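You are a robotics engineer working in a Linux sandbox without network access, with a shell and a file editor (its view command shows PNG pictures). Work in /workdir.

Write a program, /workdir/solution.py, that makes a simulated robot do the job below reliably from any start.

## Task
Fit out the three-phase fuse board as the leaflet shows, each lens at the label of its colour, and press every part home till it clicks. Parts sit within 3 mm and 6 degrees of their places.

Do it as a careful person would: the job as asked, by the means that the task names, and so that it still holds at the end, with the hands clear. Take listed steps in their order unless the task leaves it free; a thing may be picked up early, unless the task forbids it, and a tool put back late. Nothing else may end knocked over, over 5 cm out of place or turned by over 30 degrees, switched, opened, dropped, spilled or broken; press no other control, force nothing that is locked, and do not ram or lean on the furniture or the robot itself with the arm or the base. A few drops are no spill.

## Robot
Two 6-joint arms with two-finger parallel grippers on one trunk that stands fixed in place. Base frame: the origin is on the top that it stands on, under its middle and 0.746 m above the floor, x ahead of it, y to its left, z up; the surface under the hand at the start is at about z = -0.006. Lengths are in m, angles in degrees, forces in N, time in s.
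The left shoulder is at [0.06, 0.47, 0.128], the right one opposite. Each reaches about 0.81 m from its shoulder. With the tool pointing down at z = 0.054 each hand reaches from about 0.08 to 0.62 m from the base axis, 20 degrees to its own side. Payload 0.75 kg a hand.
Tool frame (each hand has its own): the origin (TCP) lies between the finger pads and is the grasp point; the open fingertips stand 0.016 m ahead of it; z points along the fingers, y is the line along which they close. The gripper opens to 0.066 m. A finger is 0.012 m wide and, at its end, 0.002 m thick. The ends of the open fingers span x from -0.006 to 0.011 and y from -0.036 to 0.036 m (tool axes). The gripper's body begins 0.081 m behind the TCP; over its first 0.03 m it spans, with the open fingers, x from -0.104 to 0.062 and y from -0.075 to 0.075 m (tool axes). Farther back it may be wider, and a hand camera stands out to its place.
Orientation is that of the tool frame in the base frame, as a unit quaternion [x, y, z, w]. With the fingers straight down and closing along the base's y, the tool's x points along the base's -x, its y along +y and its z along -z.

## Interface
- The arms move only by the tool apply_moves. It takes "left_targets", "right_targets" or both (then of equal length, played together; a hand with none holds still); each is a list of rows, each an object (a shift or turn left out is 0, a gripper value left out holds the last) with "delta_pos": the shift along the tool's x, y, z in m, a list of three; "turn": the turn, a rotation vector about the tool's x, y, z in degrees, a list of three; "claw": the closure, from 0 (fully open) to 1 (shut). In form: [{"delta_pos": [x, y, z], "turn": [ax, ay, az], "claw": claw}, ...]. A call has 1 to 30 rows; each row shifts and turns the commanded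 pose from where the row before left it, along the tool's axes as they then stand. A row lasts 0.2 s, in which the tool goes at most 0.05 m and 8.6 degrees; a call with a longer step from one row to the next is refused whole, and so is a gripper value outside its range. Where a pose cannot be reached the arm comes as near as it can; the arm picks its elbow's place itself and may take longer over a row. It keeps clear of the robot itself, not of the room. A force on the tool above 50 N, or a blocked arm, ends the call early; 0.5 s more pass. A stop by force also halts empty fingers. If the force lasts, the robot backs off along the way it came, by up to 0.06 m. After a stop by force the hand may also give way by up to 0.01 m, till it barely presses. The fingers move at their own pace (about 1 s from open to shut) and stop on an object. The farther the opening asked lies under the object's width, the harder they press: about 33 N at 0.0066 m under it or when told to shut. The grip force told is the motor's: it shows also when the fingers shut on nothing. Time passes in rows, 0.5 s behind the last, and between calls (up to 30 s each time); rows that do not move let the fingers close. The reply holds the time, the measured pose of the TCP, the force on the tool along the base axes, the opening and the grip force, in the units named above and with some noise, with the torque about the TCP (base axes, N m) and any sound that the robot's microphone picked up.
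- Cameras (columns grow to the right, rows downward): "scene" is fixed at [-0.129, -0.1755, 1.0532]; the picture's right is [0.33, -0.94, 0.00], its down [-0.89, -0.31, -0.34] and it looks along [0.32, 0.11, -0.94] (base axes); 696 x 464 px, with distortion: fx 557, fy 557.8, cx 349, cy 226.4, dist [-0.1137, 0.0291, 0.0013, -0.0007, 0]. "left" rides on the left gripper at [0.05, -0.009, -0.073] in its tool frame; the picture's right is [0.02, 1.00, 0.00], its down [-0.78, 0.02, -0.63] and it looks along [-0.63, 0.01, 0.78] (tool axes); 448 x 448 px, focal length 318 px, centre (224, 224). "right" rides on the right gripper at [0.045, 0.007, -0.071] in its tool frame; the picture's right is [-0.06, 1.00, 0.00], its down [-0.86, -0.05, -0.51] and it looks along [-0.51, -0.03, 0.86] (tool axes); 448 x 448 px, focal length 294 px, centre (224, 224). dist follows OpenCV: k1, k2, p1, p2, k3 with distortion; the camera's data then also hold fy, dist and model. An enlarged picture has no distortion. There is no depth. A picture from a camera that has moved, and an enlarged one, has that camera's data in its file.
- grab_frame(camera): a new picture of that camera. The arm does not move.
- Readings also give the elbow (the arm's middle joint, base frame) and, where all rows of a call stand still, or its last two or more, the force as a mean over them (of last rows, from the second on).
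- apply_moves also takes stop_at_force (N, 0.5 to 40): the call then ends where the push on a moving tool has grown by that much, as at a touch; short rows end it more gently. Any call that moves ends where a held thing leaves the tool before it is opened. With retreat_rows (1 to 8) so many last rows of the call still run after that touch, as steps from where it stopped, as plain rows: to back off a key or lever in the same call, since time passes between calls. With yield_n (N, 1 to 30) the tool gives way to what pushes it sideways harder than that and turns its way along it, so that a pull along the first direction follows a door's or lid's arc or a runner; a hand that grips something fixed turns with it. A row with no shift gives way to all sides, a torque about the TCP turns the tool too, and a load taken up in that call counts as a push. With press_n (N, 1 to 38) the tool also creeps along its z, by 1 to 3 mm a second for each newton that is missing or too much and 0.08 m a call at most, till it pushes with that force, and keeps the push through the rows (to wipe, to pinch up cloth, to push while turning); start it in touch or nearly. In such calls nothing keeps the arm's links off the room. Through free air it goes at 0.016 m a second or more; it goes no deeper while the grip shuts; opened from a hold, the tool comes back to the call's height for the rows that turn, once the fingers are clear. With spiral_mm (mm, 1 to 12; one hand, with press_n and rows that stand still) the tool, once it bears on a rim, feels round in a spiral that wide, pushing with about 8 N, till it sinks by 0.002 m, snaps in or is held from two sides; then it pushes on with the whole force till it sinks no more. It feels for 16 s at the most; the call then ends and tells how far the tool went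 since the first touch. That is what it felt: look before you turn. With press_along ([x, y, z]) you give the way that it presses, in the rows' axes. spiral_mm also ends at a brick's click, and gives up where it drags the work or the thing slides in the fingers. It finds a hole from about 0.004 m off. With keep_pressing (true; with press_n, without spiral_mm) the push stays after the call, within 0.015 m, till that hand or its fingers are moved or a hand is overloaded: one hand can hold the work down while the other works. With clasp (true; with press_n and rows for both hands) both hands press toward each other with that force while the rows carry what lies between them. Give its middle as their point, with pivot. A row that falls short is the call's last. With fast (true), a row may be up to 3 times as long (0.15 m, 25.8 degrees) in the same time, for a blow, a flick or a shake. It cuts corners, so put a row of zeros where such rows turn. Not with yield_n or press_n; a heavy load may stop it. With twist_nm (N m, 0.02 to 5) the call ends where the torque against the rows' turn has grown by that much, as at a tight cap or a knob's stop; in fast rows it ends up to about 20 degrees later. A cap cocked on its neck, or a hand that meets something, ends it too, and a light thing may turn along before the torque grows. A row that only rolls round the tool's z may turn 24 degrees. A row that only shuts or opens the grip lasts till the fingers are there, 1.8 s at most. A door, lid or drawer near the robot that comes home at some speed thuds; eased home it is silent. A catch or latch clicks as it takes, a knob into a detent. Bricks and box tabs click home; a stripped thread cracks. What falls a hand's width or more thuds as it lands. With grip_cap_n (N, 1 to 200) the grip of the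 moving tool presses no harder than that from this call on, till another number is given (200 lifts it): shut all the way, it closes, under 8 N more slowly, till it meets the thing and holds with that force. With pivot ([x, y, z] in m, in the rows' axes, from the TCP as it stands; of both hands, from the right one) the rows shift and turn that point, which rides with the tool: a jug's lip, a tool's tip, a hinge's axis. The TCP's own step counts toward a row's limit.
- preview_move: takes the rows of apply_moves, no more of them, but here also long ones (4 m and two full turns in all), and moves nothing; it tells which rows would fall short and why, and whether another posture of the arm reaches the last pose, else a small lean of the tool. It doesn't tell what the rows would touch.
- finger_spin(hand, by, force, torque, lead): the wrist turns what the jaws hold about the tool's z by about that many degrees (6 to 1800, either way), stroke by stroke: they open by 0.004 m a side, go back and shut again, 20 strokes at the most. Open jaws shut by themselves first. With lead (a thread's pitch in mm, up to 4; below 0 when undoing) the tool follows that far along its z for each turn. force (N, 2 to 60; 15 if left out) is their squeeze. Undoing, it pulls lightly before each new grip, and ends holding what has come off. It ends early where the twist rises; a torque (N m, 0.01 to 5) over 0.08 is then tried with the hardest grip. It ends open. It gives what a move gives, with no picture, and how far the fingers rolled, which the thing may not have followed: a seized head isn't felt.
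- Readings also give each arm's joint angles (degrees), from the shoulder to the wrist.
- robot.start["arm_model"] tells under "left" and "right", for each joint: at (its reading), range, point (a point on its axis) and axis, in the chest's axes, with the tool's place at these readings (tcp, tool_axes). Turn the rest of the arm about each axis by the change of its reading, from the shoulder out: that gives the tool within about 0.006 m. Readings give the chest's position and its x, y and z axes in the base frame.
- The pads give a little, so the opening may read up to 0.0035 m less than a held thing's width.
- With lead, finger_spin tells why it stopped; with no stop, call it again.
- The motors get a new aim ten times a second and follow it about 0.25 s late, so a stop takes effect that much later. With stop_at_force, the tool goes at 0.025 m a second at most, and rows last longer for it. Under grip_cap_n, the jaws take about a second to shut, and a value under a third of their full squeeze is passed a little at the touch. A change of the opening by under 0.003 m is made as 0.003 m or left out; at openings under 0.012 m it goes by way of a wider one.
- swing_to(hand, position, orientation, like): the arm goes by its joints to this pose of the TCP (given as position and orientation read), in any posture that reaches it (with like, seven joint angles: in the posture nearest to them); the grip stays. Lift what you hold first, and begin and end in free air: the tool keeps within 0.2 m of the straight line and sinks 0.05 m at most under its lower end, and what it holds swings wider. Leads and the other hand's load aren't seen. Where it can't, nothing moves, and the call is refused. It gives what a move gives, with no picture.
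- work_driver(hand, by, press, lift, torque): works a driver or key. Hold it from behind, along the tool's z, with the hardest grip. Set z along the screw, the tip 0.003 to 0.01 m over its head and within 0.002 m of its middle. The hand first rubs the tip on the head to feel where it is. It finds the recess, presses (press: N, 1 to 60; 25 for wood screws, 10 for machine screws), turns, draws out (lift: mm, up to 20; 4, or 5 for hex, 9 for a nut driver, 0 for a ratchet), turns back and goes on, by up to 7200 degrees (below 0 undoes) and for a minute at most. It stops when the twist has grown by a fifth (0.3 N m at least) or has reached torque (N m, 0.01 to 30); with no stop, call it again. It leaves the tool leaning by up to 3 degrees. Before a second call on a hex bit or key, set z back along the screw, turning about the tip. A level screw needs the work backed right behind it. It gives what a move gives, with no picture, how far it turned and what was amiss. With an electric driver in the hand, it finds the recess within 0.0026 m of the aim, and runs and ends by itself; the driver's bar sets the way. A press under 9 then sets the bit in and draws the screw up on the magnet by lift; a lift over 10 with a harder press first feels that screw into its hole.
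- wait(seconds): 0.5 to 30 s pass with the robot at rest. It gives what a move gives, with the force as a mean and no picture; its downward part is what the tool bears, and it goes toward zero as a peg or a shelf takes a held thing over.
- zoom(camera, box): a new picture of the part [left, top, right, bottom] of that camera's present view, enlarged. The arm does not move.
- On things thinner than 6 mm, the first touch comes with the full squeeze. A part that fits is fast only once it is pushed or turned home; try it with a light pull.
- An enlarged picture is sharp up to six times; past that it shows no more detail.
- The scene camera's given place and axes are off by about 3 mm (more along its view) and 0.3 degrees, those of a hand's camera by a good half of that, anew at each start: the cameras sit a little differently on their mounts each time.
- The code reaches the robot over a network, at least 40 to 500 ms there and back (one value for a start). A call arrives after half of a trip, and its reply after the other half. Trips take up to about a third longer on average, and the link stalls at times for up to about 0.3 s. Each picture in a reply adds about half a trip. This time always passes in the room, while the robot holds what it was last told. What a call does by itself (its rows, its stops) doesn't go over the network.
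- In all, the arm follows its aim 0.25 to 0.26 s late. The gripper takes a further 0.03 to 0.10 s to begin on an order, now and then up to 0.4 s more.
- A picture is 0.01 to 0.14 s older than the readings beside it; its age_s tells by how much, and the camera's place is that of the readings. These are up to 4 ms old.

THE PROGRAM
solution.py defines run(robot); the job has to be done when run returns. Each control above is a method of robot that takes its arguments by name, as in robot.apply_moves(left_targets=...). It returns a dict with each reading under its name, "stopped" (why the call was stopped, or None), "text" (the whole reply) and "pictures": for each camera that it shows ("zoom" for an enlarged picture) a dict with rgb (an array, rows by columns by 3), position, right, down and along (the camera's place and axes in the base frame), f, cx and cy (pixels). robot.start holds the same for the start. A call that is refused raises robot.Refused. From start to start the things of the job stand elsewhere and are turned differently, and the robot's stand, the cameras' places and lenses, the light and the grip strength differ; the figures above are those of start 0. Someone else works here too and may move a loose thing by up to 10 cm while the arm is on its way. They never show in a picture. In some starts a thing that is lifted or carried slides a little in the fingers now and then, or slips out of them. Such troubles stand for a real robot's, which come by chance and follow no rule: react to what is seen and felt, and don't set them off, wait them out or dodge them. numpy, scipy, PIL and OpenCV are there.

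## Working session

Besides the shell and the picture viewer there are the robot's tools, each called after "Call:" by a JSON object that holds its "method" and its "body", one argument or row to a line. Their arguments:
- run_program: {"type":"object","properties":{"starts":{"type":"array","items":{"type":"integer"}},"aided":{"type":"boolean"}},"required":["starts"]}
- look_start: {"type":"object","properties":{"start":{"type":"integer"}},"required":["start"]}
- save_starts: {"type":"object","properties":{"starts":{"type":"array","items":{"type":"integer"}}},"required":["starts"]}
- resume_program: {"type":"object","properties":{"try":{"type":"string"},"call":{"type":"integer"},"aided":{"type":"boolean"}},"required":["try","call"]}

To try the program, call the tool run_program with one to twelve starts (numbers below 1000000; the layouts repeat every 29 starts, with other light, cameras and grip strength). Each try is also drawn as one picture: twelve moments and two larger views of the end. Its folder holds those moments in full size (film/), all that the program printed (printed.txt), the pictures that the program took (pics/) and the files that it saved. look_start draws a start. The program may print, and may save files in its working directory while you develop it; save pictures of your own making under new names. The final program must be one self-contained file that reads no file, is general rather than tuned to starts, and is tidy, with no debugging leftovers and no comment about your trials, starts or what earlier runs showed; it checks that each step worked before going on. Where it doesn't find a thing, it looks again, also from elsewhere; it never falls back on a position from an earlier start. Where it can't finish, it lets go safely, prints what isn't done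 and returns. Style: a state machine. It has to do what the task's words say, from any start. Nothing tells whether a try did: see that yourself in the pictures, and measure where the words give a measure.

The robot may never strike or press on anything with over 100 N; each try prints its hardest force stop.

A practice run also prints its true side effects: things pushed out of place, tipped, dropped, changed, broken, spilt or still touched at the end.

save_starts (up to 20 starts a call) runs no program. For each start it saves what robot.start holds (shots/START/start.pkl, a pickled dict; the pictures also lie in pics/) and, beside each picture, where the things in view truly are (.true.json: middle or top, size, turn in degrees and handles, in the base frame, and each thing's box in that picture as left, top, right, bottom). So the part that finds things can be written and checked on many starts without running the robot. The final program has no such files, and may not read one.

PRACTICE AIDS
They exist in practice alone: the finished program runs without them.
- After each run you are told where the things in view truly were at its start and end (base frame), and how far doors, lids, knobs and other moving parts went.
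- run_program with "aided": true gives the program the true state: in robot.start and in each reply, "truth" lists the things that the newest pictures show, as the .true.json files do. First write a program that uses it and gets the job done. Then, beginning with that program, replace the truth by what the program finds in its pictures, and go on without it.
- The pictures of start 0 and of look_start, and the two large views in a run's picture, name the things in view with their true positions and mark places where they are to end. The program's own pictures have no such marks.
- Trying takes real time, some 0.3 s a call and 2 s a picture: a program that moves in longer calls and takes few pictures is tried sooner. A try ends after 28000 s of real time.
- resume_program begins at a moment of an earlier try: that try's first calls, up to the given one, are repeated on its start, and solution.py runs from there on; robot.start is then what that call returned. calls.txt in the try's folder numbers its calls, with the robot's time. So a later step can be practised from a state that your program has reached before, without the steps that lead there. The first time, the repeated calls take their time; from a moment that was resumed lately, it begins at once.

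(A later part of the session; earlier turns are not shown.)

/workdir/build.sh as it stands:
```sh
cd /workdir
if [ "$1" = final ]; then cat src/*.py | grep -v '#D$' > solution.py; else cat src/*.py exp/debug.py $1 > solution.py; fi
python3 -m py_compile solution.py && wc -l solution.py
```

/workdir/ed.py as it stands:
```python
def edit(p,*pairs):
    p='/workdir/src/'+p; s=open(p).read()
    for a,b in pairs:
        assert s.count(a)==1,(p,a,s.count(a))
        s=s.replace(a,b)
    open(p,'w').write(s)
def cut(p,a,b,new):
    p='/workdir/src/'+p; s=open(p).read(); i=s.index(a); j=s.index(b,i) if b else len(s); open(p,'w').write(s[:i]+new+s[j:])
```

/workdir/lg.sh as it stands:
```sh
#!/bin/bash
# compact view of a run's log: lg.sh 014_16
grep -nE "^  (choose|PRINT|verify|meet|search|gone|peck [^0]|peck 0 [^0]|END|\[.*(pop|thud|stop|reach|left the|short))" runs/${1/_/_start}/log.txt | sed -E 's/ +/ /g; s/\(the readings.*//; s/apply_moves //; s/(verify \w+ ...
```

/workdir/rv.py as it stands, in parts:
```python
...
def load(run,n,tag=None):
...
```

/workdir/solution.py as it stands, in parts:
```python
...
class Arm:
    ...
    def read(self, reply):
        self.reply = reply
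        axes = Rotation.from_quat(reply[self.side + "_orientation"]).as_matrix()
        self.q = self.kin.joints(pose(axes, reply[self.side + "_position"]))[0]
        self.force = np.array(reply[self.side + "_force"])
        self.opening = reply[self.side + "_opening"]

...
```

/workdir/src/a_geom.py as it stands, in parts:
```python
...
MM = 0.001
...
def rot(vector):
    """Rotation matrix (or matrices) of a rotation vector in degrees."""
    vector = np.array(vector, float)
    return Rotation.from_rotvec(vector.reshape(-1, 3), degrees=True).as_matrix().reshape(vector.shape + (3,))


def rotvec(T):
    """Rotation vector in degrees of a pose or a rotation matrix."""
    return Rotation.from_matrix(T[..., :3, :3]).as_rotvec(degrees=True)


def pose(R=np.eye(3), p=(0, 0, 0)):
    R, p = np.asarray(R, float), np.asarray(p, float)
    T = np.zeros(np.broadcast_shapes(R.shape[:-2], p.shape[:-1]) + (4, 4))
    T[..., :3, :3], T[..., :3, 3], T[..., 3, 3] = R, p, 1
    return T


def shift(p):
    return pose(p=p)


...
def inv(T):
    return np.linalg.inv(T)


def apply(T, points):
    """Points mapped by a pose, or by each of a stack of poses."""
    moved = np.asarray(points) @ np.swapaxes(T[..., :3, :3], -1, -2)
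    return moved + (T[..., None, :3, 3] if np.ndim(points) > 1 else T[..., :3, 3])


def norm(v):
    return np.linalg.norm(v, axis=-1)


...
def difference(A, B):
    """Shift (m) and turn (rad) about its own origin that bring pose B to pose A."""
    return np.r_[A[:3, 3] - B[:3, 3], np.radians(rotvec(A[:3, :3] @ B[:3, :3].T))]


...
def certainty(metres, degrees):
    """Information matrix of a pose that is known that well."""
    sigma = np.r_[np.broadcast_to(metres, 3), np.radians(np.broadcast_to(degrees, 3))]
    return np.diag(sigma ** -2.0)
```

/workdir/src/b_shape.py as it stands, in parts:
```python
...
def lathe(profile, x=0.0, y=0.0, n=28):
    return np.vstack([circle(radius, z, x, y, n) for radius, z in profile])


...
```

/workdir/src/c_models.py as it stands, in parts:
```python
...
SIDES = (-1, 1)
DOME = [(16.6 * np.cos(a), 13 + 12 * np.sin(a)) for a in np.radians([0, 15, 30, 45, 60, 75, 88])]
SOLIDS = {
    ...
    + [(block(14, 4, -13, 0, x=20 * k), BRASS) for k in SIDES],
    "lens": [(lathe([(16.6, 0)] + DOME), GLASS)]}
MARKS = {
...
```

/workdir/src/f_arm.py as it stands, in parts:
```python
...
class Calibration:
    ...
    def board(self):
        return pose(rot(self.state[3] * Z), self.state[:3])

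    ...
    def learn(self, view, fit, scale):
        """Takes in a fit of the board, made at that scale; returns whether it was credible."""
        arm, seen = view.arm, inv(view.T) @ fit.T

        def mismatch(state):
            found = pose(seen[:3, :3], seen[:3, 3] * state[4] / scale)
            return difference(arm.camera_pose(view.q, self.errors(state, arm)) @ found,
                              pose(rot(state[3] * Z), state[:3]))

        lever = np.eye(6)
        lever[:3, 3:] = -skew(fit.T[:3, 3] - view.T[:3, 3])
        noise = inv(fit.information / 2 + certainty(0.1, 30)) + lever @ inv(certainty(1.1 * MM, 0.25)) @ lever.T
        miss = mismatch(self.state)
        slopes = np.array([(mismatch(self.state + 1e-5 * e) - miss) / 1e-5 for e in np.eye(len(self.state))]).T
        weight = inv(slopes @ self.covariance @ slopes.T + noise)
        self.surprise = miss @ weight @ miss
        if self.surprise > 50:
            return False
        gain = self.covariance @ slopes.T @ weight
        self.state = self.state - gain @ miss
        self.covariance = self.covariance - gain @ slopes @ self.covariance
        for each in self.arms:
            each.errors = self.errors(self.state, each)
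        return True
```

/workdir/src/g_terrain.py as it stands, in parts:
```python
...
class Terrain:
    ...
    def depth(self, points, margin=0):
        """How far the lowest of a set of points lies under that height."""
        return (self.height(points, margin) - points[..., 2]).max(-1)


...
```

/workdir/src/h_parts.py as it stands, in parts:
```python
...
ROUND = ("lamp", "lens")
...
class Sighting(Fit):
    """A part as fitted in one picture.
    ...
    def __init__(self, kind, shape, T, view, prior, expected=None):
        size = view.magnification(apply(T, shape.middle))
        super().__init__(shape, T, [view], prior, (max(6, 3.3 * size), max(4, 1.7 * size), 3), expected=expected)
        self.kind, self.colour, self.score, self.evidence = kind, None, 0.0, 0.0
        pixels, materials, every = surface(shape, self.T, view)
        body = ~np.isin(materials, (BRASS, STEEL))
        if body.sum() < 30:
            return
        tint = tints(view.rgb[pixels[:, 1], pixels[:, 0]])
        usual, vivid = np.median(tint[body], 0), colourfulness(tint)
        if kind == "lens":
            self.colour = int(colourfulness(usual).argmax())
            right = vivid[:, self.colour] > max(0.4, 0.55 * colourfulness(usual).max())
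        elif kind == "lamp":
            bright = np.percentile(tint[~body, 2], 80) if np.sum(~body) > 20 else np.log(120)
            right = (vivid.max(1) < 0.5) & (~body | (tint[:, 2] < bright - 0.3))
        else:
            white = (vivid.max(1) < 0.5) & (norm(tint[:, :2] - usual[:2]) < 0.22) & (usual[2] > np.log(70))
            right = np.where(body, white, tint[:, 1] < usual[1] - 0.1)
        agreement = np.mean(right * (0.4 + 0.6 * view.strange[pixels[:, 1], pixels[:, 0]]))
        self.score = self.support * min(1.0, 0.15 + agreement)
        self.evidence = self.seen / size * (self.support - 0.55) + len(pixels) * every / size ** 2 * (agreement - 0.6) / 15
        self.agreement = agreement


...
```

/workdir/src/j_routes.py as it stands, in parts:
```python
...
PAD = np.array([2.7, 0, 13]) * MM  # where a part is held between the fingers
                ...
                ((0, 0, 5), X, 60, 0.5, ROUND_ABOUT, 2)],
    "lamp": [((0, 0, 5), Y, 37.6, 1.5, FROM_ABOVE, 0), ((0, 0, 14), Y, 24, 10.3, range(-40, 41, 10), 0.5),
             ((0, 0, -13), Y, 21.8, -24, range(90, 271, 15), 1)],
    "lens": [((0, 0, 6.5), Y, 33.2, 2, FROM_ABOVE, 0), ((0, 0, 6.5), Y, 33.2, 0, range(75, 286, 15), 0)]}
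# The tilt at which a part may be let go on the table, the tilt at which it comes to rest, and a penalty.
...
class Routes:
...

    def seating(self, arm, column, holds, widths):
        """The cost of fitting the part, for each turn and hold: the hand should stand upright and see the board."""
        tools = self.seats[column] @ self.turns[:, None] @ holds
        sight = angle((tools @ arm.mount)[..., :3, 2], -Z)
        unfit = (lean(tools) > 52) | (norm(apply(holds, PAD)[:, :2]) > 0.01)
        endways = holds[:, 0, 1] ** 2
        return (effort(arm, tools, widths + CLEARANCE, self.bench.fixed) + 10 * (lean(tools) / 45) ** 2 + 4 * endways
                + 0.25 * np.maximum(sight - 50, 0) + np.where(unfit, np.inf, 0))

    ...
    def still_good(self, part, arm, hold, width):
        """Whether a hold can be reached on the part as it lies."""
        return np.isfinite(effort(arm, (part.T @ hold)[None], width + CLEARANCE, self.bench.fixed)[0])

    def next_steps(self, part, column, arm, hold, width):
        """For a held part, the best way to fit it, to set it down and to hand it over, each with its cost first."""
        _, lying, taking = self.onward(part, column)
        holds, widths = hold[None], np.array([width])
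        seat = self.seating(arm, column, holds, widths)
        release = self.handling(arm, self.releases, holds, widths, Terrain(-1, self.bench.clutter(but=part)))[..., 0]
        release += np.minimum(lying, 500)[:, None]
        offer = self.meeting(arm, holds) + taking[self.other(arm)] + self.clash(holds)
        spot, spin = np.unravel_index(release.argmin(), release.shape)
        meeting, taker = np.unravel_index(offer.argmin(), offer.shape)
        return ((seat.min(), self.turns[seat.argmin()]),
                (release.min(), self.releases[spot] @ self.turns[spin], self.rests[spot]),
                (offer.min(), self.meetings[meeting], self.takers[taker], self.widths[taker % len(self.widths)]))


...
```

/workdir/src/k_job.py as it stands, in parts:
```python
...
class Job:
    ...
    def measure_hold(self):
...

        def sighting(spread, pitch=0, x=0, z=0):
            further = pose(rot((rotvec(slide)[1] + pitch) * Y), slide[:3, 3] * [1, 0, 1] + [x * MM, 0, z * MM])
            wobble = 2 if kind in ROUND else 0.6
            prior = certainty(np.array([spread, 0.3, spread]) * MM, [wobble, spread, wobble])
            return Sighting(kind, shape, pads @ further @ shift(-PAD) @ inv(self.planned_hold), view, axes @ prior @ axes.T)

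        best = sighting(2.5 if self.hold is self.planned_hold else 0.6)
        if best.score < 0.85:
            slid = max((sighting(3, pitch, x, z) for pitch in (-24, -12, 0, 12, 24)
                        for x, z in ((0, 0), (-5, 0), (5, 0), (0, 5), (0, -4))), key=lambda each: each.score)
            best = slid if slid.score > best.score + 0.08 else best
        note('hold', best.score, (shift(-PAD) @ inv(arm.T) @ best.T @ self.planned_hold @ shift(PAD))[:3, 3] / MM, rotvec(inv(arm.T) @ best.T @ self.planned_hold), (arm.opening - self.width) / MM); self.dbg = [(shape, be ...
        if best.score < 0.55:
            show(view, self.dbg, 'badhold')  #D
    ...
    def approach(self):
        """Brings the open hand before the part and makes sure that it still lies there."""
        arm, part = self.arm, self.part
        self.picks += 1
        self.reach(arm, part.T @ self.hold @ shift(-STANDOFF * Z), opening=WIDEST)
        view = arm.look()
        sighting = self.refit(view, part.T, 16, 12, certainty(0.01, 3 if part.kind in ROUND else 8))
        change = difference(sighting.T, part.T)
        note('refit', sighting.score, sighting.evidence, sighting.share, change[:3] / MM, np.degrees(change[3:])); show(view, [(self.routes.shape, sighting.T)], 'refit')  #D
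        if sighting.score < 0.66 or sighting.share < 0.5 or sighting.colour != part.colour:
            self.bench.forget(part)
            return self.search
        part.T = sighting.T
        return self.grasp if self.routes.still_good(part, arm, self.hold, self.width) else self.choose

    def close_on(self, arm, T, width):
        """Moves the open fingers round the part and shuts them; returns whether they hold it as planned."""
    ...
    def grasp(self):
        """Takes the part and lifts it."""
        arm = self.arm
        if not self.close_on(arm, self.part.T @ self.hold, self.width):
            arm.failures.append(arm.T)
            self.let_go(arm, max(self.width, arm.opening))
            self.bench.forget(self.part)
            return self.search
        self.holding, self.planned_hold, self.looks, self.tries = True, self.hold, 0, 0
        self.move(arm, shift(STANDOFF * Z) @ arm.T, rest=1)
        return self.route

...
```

```bash
cd /workdir && sed -n '243,268p;541,566p' runs/014_start14/log.txt | cut -c1-120; sed -n '554,562p;574,629p' runs/014_start16/log.txt | grep -v STATE| cut -c1-140
```

```text
  peck 0 0 [0.3 0.3 25.7] 23.7
  push 0 [1.3 2.5 3.0] [-0.8 0.2 22.3] [0.06 0.07 -0.02]
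  push 0 [1.2 1.2 2.6] [-0.9 0.1 18.8] [-0.05 0.19 -0.00]
  push 0 [1.0 1.7 3.2] [-0.0 -0.7 11.6] [-0.04 -0.03 -0.04]
  push 0 [1.3 2.7 3.7] [-0.9 -0.5 5.1] [0.12 -0.02 -0.31]
  push 0 [0.8 1.9 5.1] [-0.1 0.2 2.1] [0.34 -0.12 -0.15]
  push 0 [-8.8 -10.1 3.4] [-0.2 0.2 2.0] [-0.02 -0.13 0.04]
  push 11.0 [1.1 3.1 14.5] [0.2 0.3 1.9] [0.10 -0.24 0.05]
  push 22.0 [-4.8 -5.7 20.8] [0.1 0.4 1.8] [-0.04 -0.13 0.27]
  push 33.0 [5.0 8.0 31.8] [0.2 0.3 1.7] [-0.04 -0.13 0.27]
  push 40.8 [2.2 3.9 36.8] [0.2 -0.2 1.8] [-0.27 -0.36 0.37]
  [ 240 apply_moves ['stopped in row 1 (right hand): the force on the tool passed its limit at 50 N (the readings are fr
242 t356 STATE verify
  board 0.95 1507.3 [-0.0 -1.1 1.1] [-0.24 0.61 -0.08]
  verify lamp False 0.81 [1.2 0.4 -0.7]
243 t356 STATE press
  board 0.94 1134.6 [0.1 -1.3 0.6] [-0.34 0.72 -0.03]
  push 0 [3.7 5.3 2.0] [-0.8 -0.6 1.7] [0.04 -0.03 0.13]
  [ 251 apply_moves ['heard: snap']
  push 11.0 [4.4 5.7 17.7] [-1.1 -1.7 -1.4] [-0.06 -0.26 0.06]
254 t369 STATE verify
  board 0.94 1133.5 [-0.1 -1.1 0.8] [-0.33 0.72 -0.03]
  verify lamp True 0.83 [-0.20 0.10 0.59]
255 t369 STATE choose
  choose lamp 2 0 right [0.43 -0.41 0.04] tilt 1.18 y(0,5)p0 lean 1.18
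255 t369 STATE approach
  board 0.93 838.1 [0.3 -2.4 -1.1] [-0.1 -1.1 0.7]
  hold 0.99 [-0.0 -0.1 1.3] [-0.54 -0.04 -0.03] -1.25
  board 0.94 568.1 [0.5 -2.4 -1.7] [-0.1 -1.1 0.7]
  miss 0.65 kin [-0.2 -0.2 13.5] seen [-0.5 -0.3 14.3] [0.42 0.13 -0.14]
504 t717 STATE insert
  peck 0 0 [0.3 0.0 9.1] 7.92
  push 0 [2.0 2.4 7.8] [0.4 0.2 9.0] [0.12 -0.30 -0.05]
  push 4 [-7.2 -5.7 4.5] [1.0 -0.0 8.3] [0.12 -0.30 -0.05]
  push 8 [-2.3 -1.1 5.6] [1.9 -0.3 5.8] [-0.11 -0.29 0.19]
  push 8 [5.5 5.0 14.0] [0.8 -0.6 3.5] [-0.23 -0.06 0.32]
  push 8 [2.1 2.0 17.8] [0.7 -0.5 3.4] [0.00 -0.17 0.22]
  [ 512 apply_moves ['stopped in row 1 (right hand): the force on the tool passed its limit at 50 N (the readings are fr
514 t728 STATE verify
  board 0.98 951.3 [0.1 -1.6 0.1] [0.19 -0.46 -0.17]
  verify lens False 1 [-0.2 -0.1 1.2]
515 t728 STATE press
  board 0.99 883.3 [-0.1 -1.6 -0.6] [-0.16 -0.32 -0.16]
  push 0 [1.7 1.9 3.3] [0.2 -0.3 3.8] [0.14 -0.05 -0.14]
  push 0 [0.3 -0.1 4.6] [0.42 0.61 0.60] [0.15 -0.05 -0.11]
  push 11.0 [4.4 4.0 18.9] [1.7 0.5 -0.0] [0.05 -0.62 0.14]
  push 22.0 [-7.6 -4.4 20.8] [1.6 -0.4 -0.5] [-0.29 -0.51 0.24]
  [ 526 apply_moves ['heard: snap']
  push 33.0 [0.8 5.0 34.8] [1.2 0.3 -1.2] [-0.51 -0.87 0.60]
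529 t744 STATE verify
  board 0.99 985.1 [-0.2 -1.6 -0.2] [-0.17 -0.27 -0.20]
  verify lens True 0.98 [-0.27 -0.09 0.89]
  choose lamp 2 5.1 right [0.09 -0.28 0.02] tilt 70.7 y(0,15)p20 lean 51.4
  refit 0.97 142.8 1 [0.9 0.3 -2.3] [-8.8 1.3 -2.9]
  pre [1.6 -1.6 -21.2]
  at [1.0 1.1 -1.4] [0.01 0.14 -0.31] [1.6 0.9 1.8]
  closed 0 21.9
  search [0.10 -0.26 0.01] 1 6.48
  choose lamp 2 9.11 right [0.07 -0.27 0.02] tilt 69.9 y(0,7)p40 lean 32.3
  refit 0.96 134.8 1 [-1.2 0.4 -3.3] [1.9 -0.2 -1.1]
  [ 534 apply_moves ["right hand out of reach, approached as far as the arm can: row 3 (row 3: the arm would meet the robot's body; short by
  PRINT grasp: the right arm was stopped
  choose lamp 2 16.7 right [0.07 -0.27 0.01] tilt 71.8 y(0,7)p40 lean 39.9
  refit 0.94 134.0 1 [0.38 0.33 0.44] [-0.2 6.9 -4.1]
  choose lamp 2 17.1 right [0.07 -0.27 0.01] tilt 71.8 y(0,8)p50 lean 38.9
  refit 0.95 134.6 1 [0.02 -0.10 -0.00] [-1.3 0.3 1.0]
  pre [-0.9 0.4 -21.8]
  at [-0.0 1.0 -0.5] [0.20 -0.18 -0.21] [1.5 0.9 4.7]
  closed 33.6 34.3
  hold 0.94 [-0.19 -0.12 0.17] [-0.72 -0.92 -0.98] -0.65
  route 15.3 12.5 49.9
  set down [0.16 -0.22 0.02] 0 50.9
  down [-0.4 -1.1 -0.6] [-2.0 1.0 12.1]
  choose lamp 2 0 right [0.16 -0.22 0.02] tilt 0 y(0,5)p0 lean 0
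  refit 0.88 114.2 1 [0.5 -2.5 -1.1] [-2.3 -0.2 -0.4]
  pre [0.9 1.1 -20.7]
  at [0.52 0.48 -0.81] [-0.17 -0.15 0.38] [1.4 0.9 2.9]
  closed 33.6 34.3
  hold 0.8 [-0.14 -0.05 0.73] [-0.22 0.89 -0.00] -0.65
  route 0 8 43.8
  hover right [38 10 100 0 72 104] lean 0.77
  hold 0.72 [-0.14 0.01 0.62] [0.18 0.99 -0.00] -0.65
  board 0.89 2044.7 [-0.07 -0.80 -0.19] [0.21 0.37 0.09]
  hold 0.69 [-0.18 -0.04 0.67] [-0.0 1.0 -0.0] -0.65
  board 0.9 1885.9 [-0.0 -1.1 0.0] [0.26 0.50 0.16]
  miss 0.22 kin [-0.3 0.2 27.0] seen [-0.1 0.1 26.9] [0.31 -0.13 -0.01]
  peck 0 0 [-0.7 -0.1 24.0] 21.9
  push 0 [1.1 2.0 3.7] [-0.7 0.7 21.8] [0.22 0.14 -0.00]
  push 0 [0.5 0.3 4.8] [0.2 0.3 20.0] [0.22 0.15 -0.06]
  push 0 [0.8 -0.6 3.6] [0.1 -0.0 16.9] [0.22 0.15 -0.06]
  push 0 [1.3 0.0 3.7] [-0.1 0.2 11.2] [0.22 0.15 -0.05]
  push 0 [2.4 0.0 3.7] [-0.1 0.3 5.1] [0.21 0.16 -0.03]
  push 0 [0.5 -0.8 7.7] [-0.1 0.4 1.2] [0.21 0.16 -0.03]
  [ 576 apply_moves ['heard: snap']
  push 11.0 [3.5 1.5 17.4] [-0.70 0.11 -0.27] [0.28 0.07 -0.12]
  board 0.89 2205.1 [-0.2 -1.2 -0.1] [0.15 0.36 0.12]
  verify lamp True 0.79 [-0.08 0.08 0.62]
```

```bash
cd /workdir && python3 - <<'EOF'
from ed import *
edit('c_models.py',('DOME = [(16.6 * np.cos(a)','DOME = [(16.45 * np.cos(a)'),('lathe([(16.6, 0)] + DOME)','lathe([(16.45, 0)] + DOME)'))
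edit('f_arm.py',('''        arm, seen = view.arm, inv(view.T) @ fit.T
''','''        arm, seen = view.arm, inv(view.T) @ fit.T
        seen[:3, 3] *= 1 - 0.025 * seen[2, 3]  # blur eats into the dark board's edges, so that it looks farther
'''),('''        self.surprise = miss @ weight @ miss
        if self.surprise > 50:''','''        self.surprise = miss @ weight @ miss  #D
        if miss @ weight @ miss > 50:'''))
edit('h_parts.py',('        self.agreement = agreement\n','        self.agreement = agreement  #D\n'))
edit('j_routes.py',('range(-40, 41, 10), 0.5),','range(-40, 41, 10), 3),'),
('''    def seating(self, arm, column, holds, widths):
        """The cost of fitting the part, for each turn and hold: the hand should stand upright and see the board."""
        tools = self.seats[column] @ self.turns[:, None] @ holds
''','''    def seating(self, arm, column, holds, widths, short=0.0):
        """The cost of bringing the part so far short of home, for each turn and hold.

        The hand should stand upright and see the board.
        """
        tools = shift(short * Z) @ self.seats[column] @ self.turns[:, None] @ holds
'''),
('''        seat = self.seating(arm, column, holds, widths)
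''','''        seat = np.min([self.seating(arm, column, holds, widths, short * MM) + 1.2 * short for short in (0, 2, 4)], 0)
'''),("Y, 33.2, 2,","Y, 32.6, 2,"),("Y, 33.2, 0,","Y, 32.6, 0,"))
edit('k_job.py',('''        change = difference(sighting.T, part.T)
''','''        self.sunk = max(self.bench.fixed.depth(apply(sighting.T, self.routes.shape.hull), -6), 0)
        change = difference(shift(self.sunk * Z) @ sighting.T, part.T)
'''),('change[:3] / MM, np.degrees(change[3:]));','change[:3] / MM, np.degrees(change[3:]), self.sunk / MM);'),
('''        part.T = sighting.T
        return self.grasp if self.routes.still_good(part, arm, self.hold, self.width) else self.choose
''','''        part.T = shift(self.sunk * Z) @ sighting.T
        as_planned = norm(change[:3]) < 0.002 and norm(change[3:]) < np.radians(3)
        return self.grasp if as_planned or self.routes.still_good(part, arm, self.hold, self.width) else self.choose
'''),('self.close_on(arm, self.part.T @ self.hold, self.width)','self.close_on(arm, shift(-self.sunk * Z) @ self.part.T @ self.hold, self.width)'),
('''"""Brings the open hand before the part and makes sure that it still lies there."""''','''"""Brings the open hand before the part and makes sure that it still lies there.

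        sunk is how much lower than reckoned the ground under the part looks from here.
        """'''),
('''        def sighting(spread, pitch=0, x=0, z=0):
            further = pose(rot((rotvec(slide)[1] + pitch) * Y), slide[:3, 3] * [1, 0, 1] + [x * MM, 0, z * MM])
            wobble = 2 if kind in ROUND else 0.6
            prior = certainty(np.array([spread, 0.3, spread]) * MM, [wobble, spread, wobble])
            return Sighting(kind, shape, pads @ further @ shift(-PAD) @ inv(self.planned_hold), view, axes @ prior @ axes.T)

        best = sighting(2.5 if self.hold is self.planned_hold else 0.6)
        if best.score < 0.85:
            slid = max((sighting(3, pitch, x, z) for pitch in (-24, -12, 0, 12, 24)
                        for x, z in ((0, 0), (-5, 0), (5, 0), (0, 5), (0, -4))), key=lambda each: each.score)
            best = slid if slid.score > best.score + 0.08 else best
''','''        def sighting(spread, pitch=0, x=0, z=0):
            further = pose(rot((rotvec(slide)[1] + pitch) * Y), slide[:3, 3] * [1, 0, 1] + [x * MM, 0, z * MM])
            wobble = 2 if kind in ROUND else 0.6
            prior = certainty(np.array([spread, 0.3, spread]) * MM, [wobble, spread, wobble])
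            return Sighting(kind, shape, pads @ further @ shift(-PAD) @ inv(self.planned_hold), view, axes @ prior @ axes.T)

        best = sighting(2.5 if self.hold is self.planned_hold else 0.6)
        for enough, gain, pitches, shifts in ((0.95, 0.03, (0,), ((0, 0), (1.6, 1.3), (-1.6, -1.3))),
                                              (0.85, 0.08, (-24, -12, 0, 12, 24), ((0, 0), (-5, 0), (5, 0), (0, 5), (0, -4)))):
            if best.score < enough:
                slid = max((sighting(2.5, pitch, x, z) for pitch in pitches for x, z in shifts), key=lambda each: each.score)
                best = slid if slid.score > best.score + gain else best
'''))
EOF
cat exp/two.sh; sed -n 1,40p exp/t_rec.py
```

```text
export OMP_NUM_THREADS=1 OPENBLAS_NUM_THREADS=1
python3 $1 tmp/a.pkl $2 > tmp/a.txt 2>&1 & python3 $1 tmp/b.pkl $3 > tmp/b.txt 2>&1; wait; tail -n 25 tmp/a.txt tmp/b.txt | cut -c1-170
python3 -c "
from tools import *
a,b=(pickle.load(open(f'tmp/{k}.pkl','rb')) for k in 'ab'); montage((a[0]+b[0])[:28],7,'tmp/m.png',labels=a[1]+b[1])"
import sys,time; sys.path.insert(0,'/workdir')
from dev import *
np.set_printoptions(precision=0); rng=np.random.default_rng(0)
ims=[];LB=[]; good={}; t0=time.time(); n=0
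for st in map(int,sys.argv[2:]):
    for b,v,t,kind in zoomed(st):
        w=v.wide; S=strangeness(w,b.grounds(w),10); v.strange=sample(S,w.project(w.T[:3,3]+v.rays(np.moveaxis(np.mgrid[:448,:448][::-1],0,-1))))
        p=np.array(t['centre'])+b.T[:3,3]-trueboard(st)[0][:3,3]; f=b.recognise(v,p+[*rng.uniform(-1,1,2)*b.shapes[kind].radius*0.3,0]); n+=1
        if f is None: print(st,'none'); continue
        c=apply(f.T,b.shapes[f.kind].middle); tilt=angle(f.T[:3,2],Z); ok=norm(c-p)<0.016 and kind==f.kind and abs(tilt-t['tilt'])<8
        if ok: good.setdefault(kind,[]).append((f.score,f.evidence,abs(tilt-t['tilt']),(c-p)[2]/MM))
        if not ok or f.score<0.7:
            print(st,'low' if ok else 'WRONG',f.kind,f'{f.score:.2f} ag{f.agreement:.2f} sh{f.share:.2f} t{tilt:.0f}',kind,t['tilt'],'ev',[(g.kind[:2],int(angle(g.T[:3,2],Z)),int(g.evidence)) for g in b.found[:3]])
            ims.append(cv2.resize(draw(v,[(b.shapes[f.kind],f.T)]),(224,224),interpolation=cv2.INTER_AREA)); LB.append(f'{st} {f.score:.2f}')
np.set_printoptions(precision=2)
for k,g in good.items(): print(k,len(g),np.percentile(g,[5,50,95],axis=0).T.round(2).tolist())
print(n,(time.time()-t0)/n)
pickle.dump((ims,LB),open(sys.argv[1],'wb'))
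```

```bash
cd /workdir && bash build.sh && python3 -c "import ast;ast.parse(open('solution.py').read())"
```

```text
1936 solution.py
```

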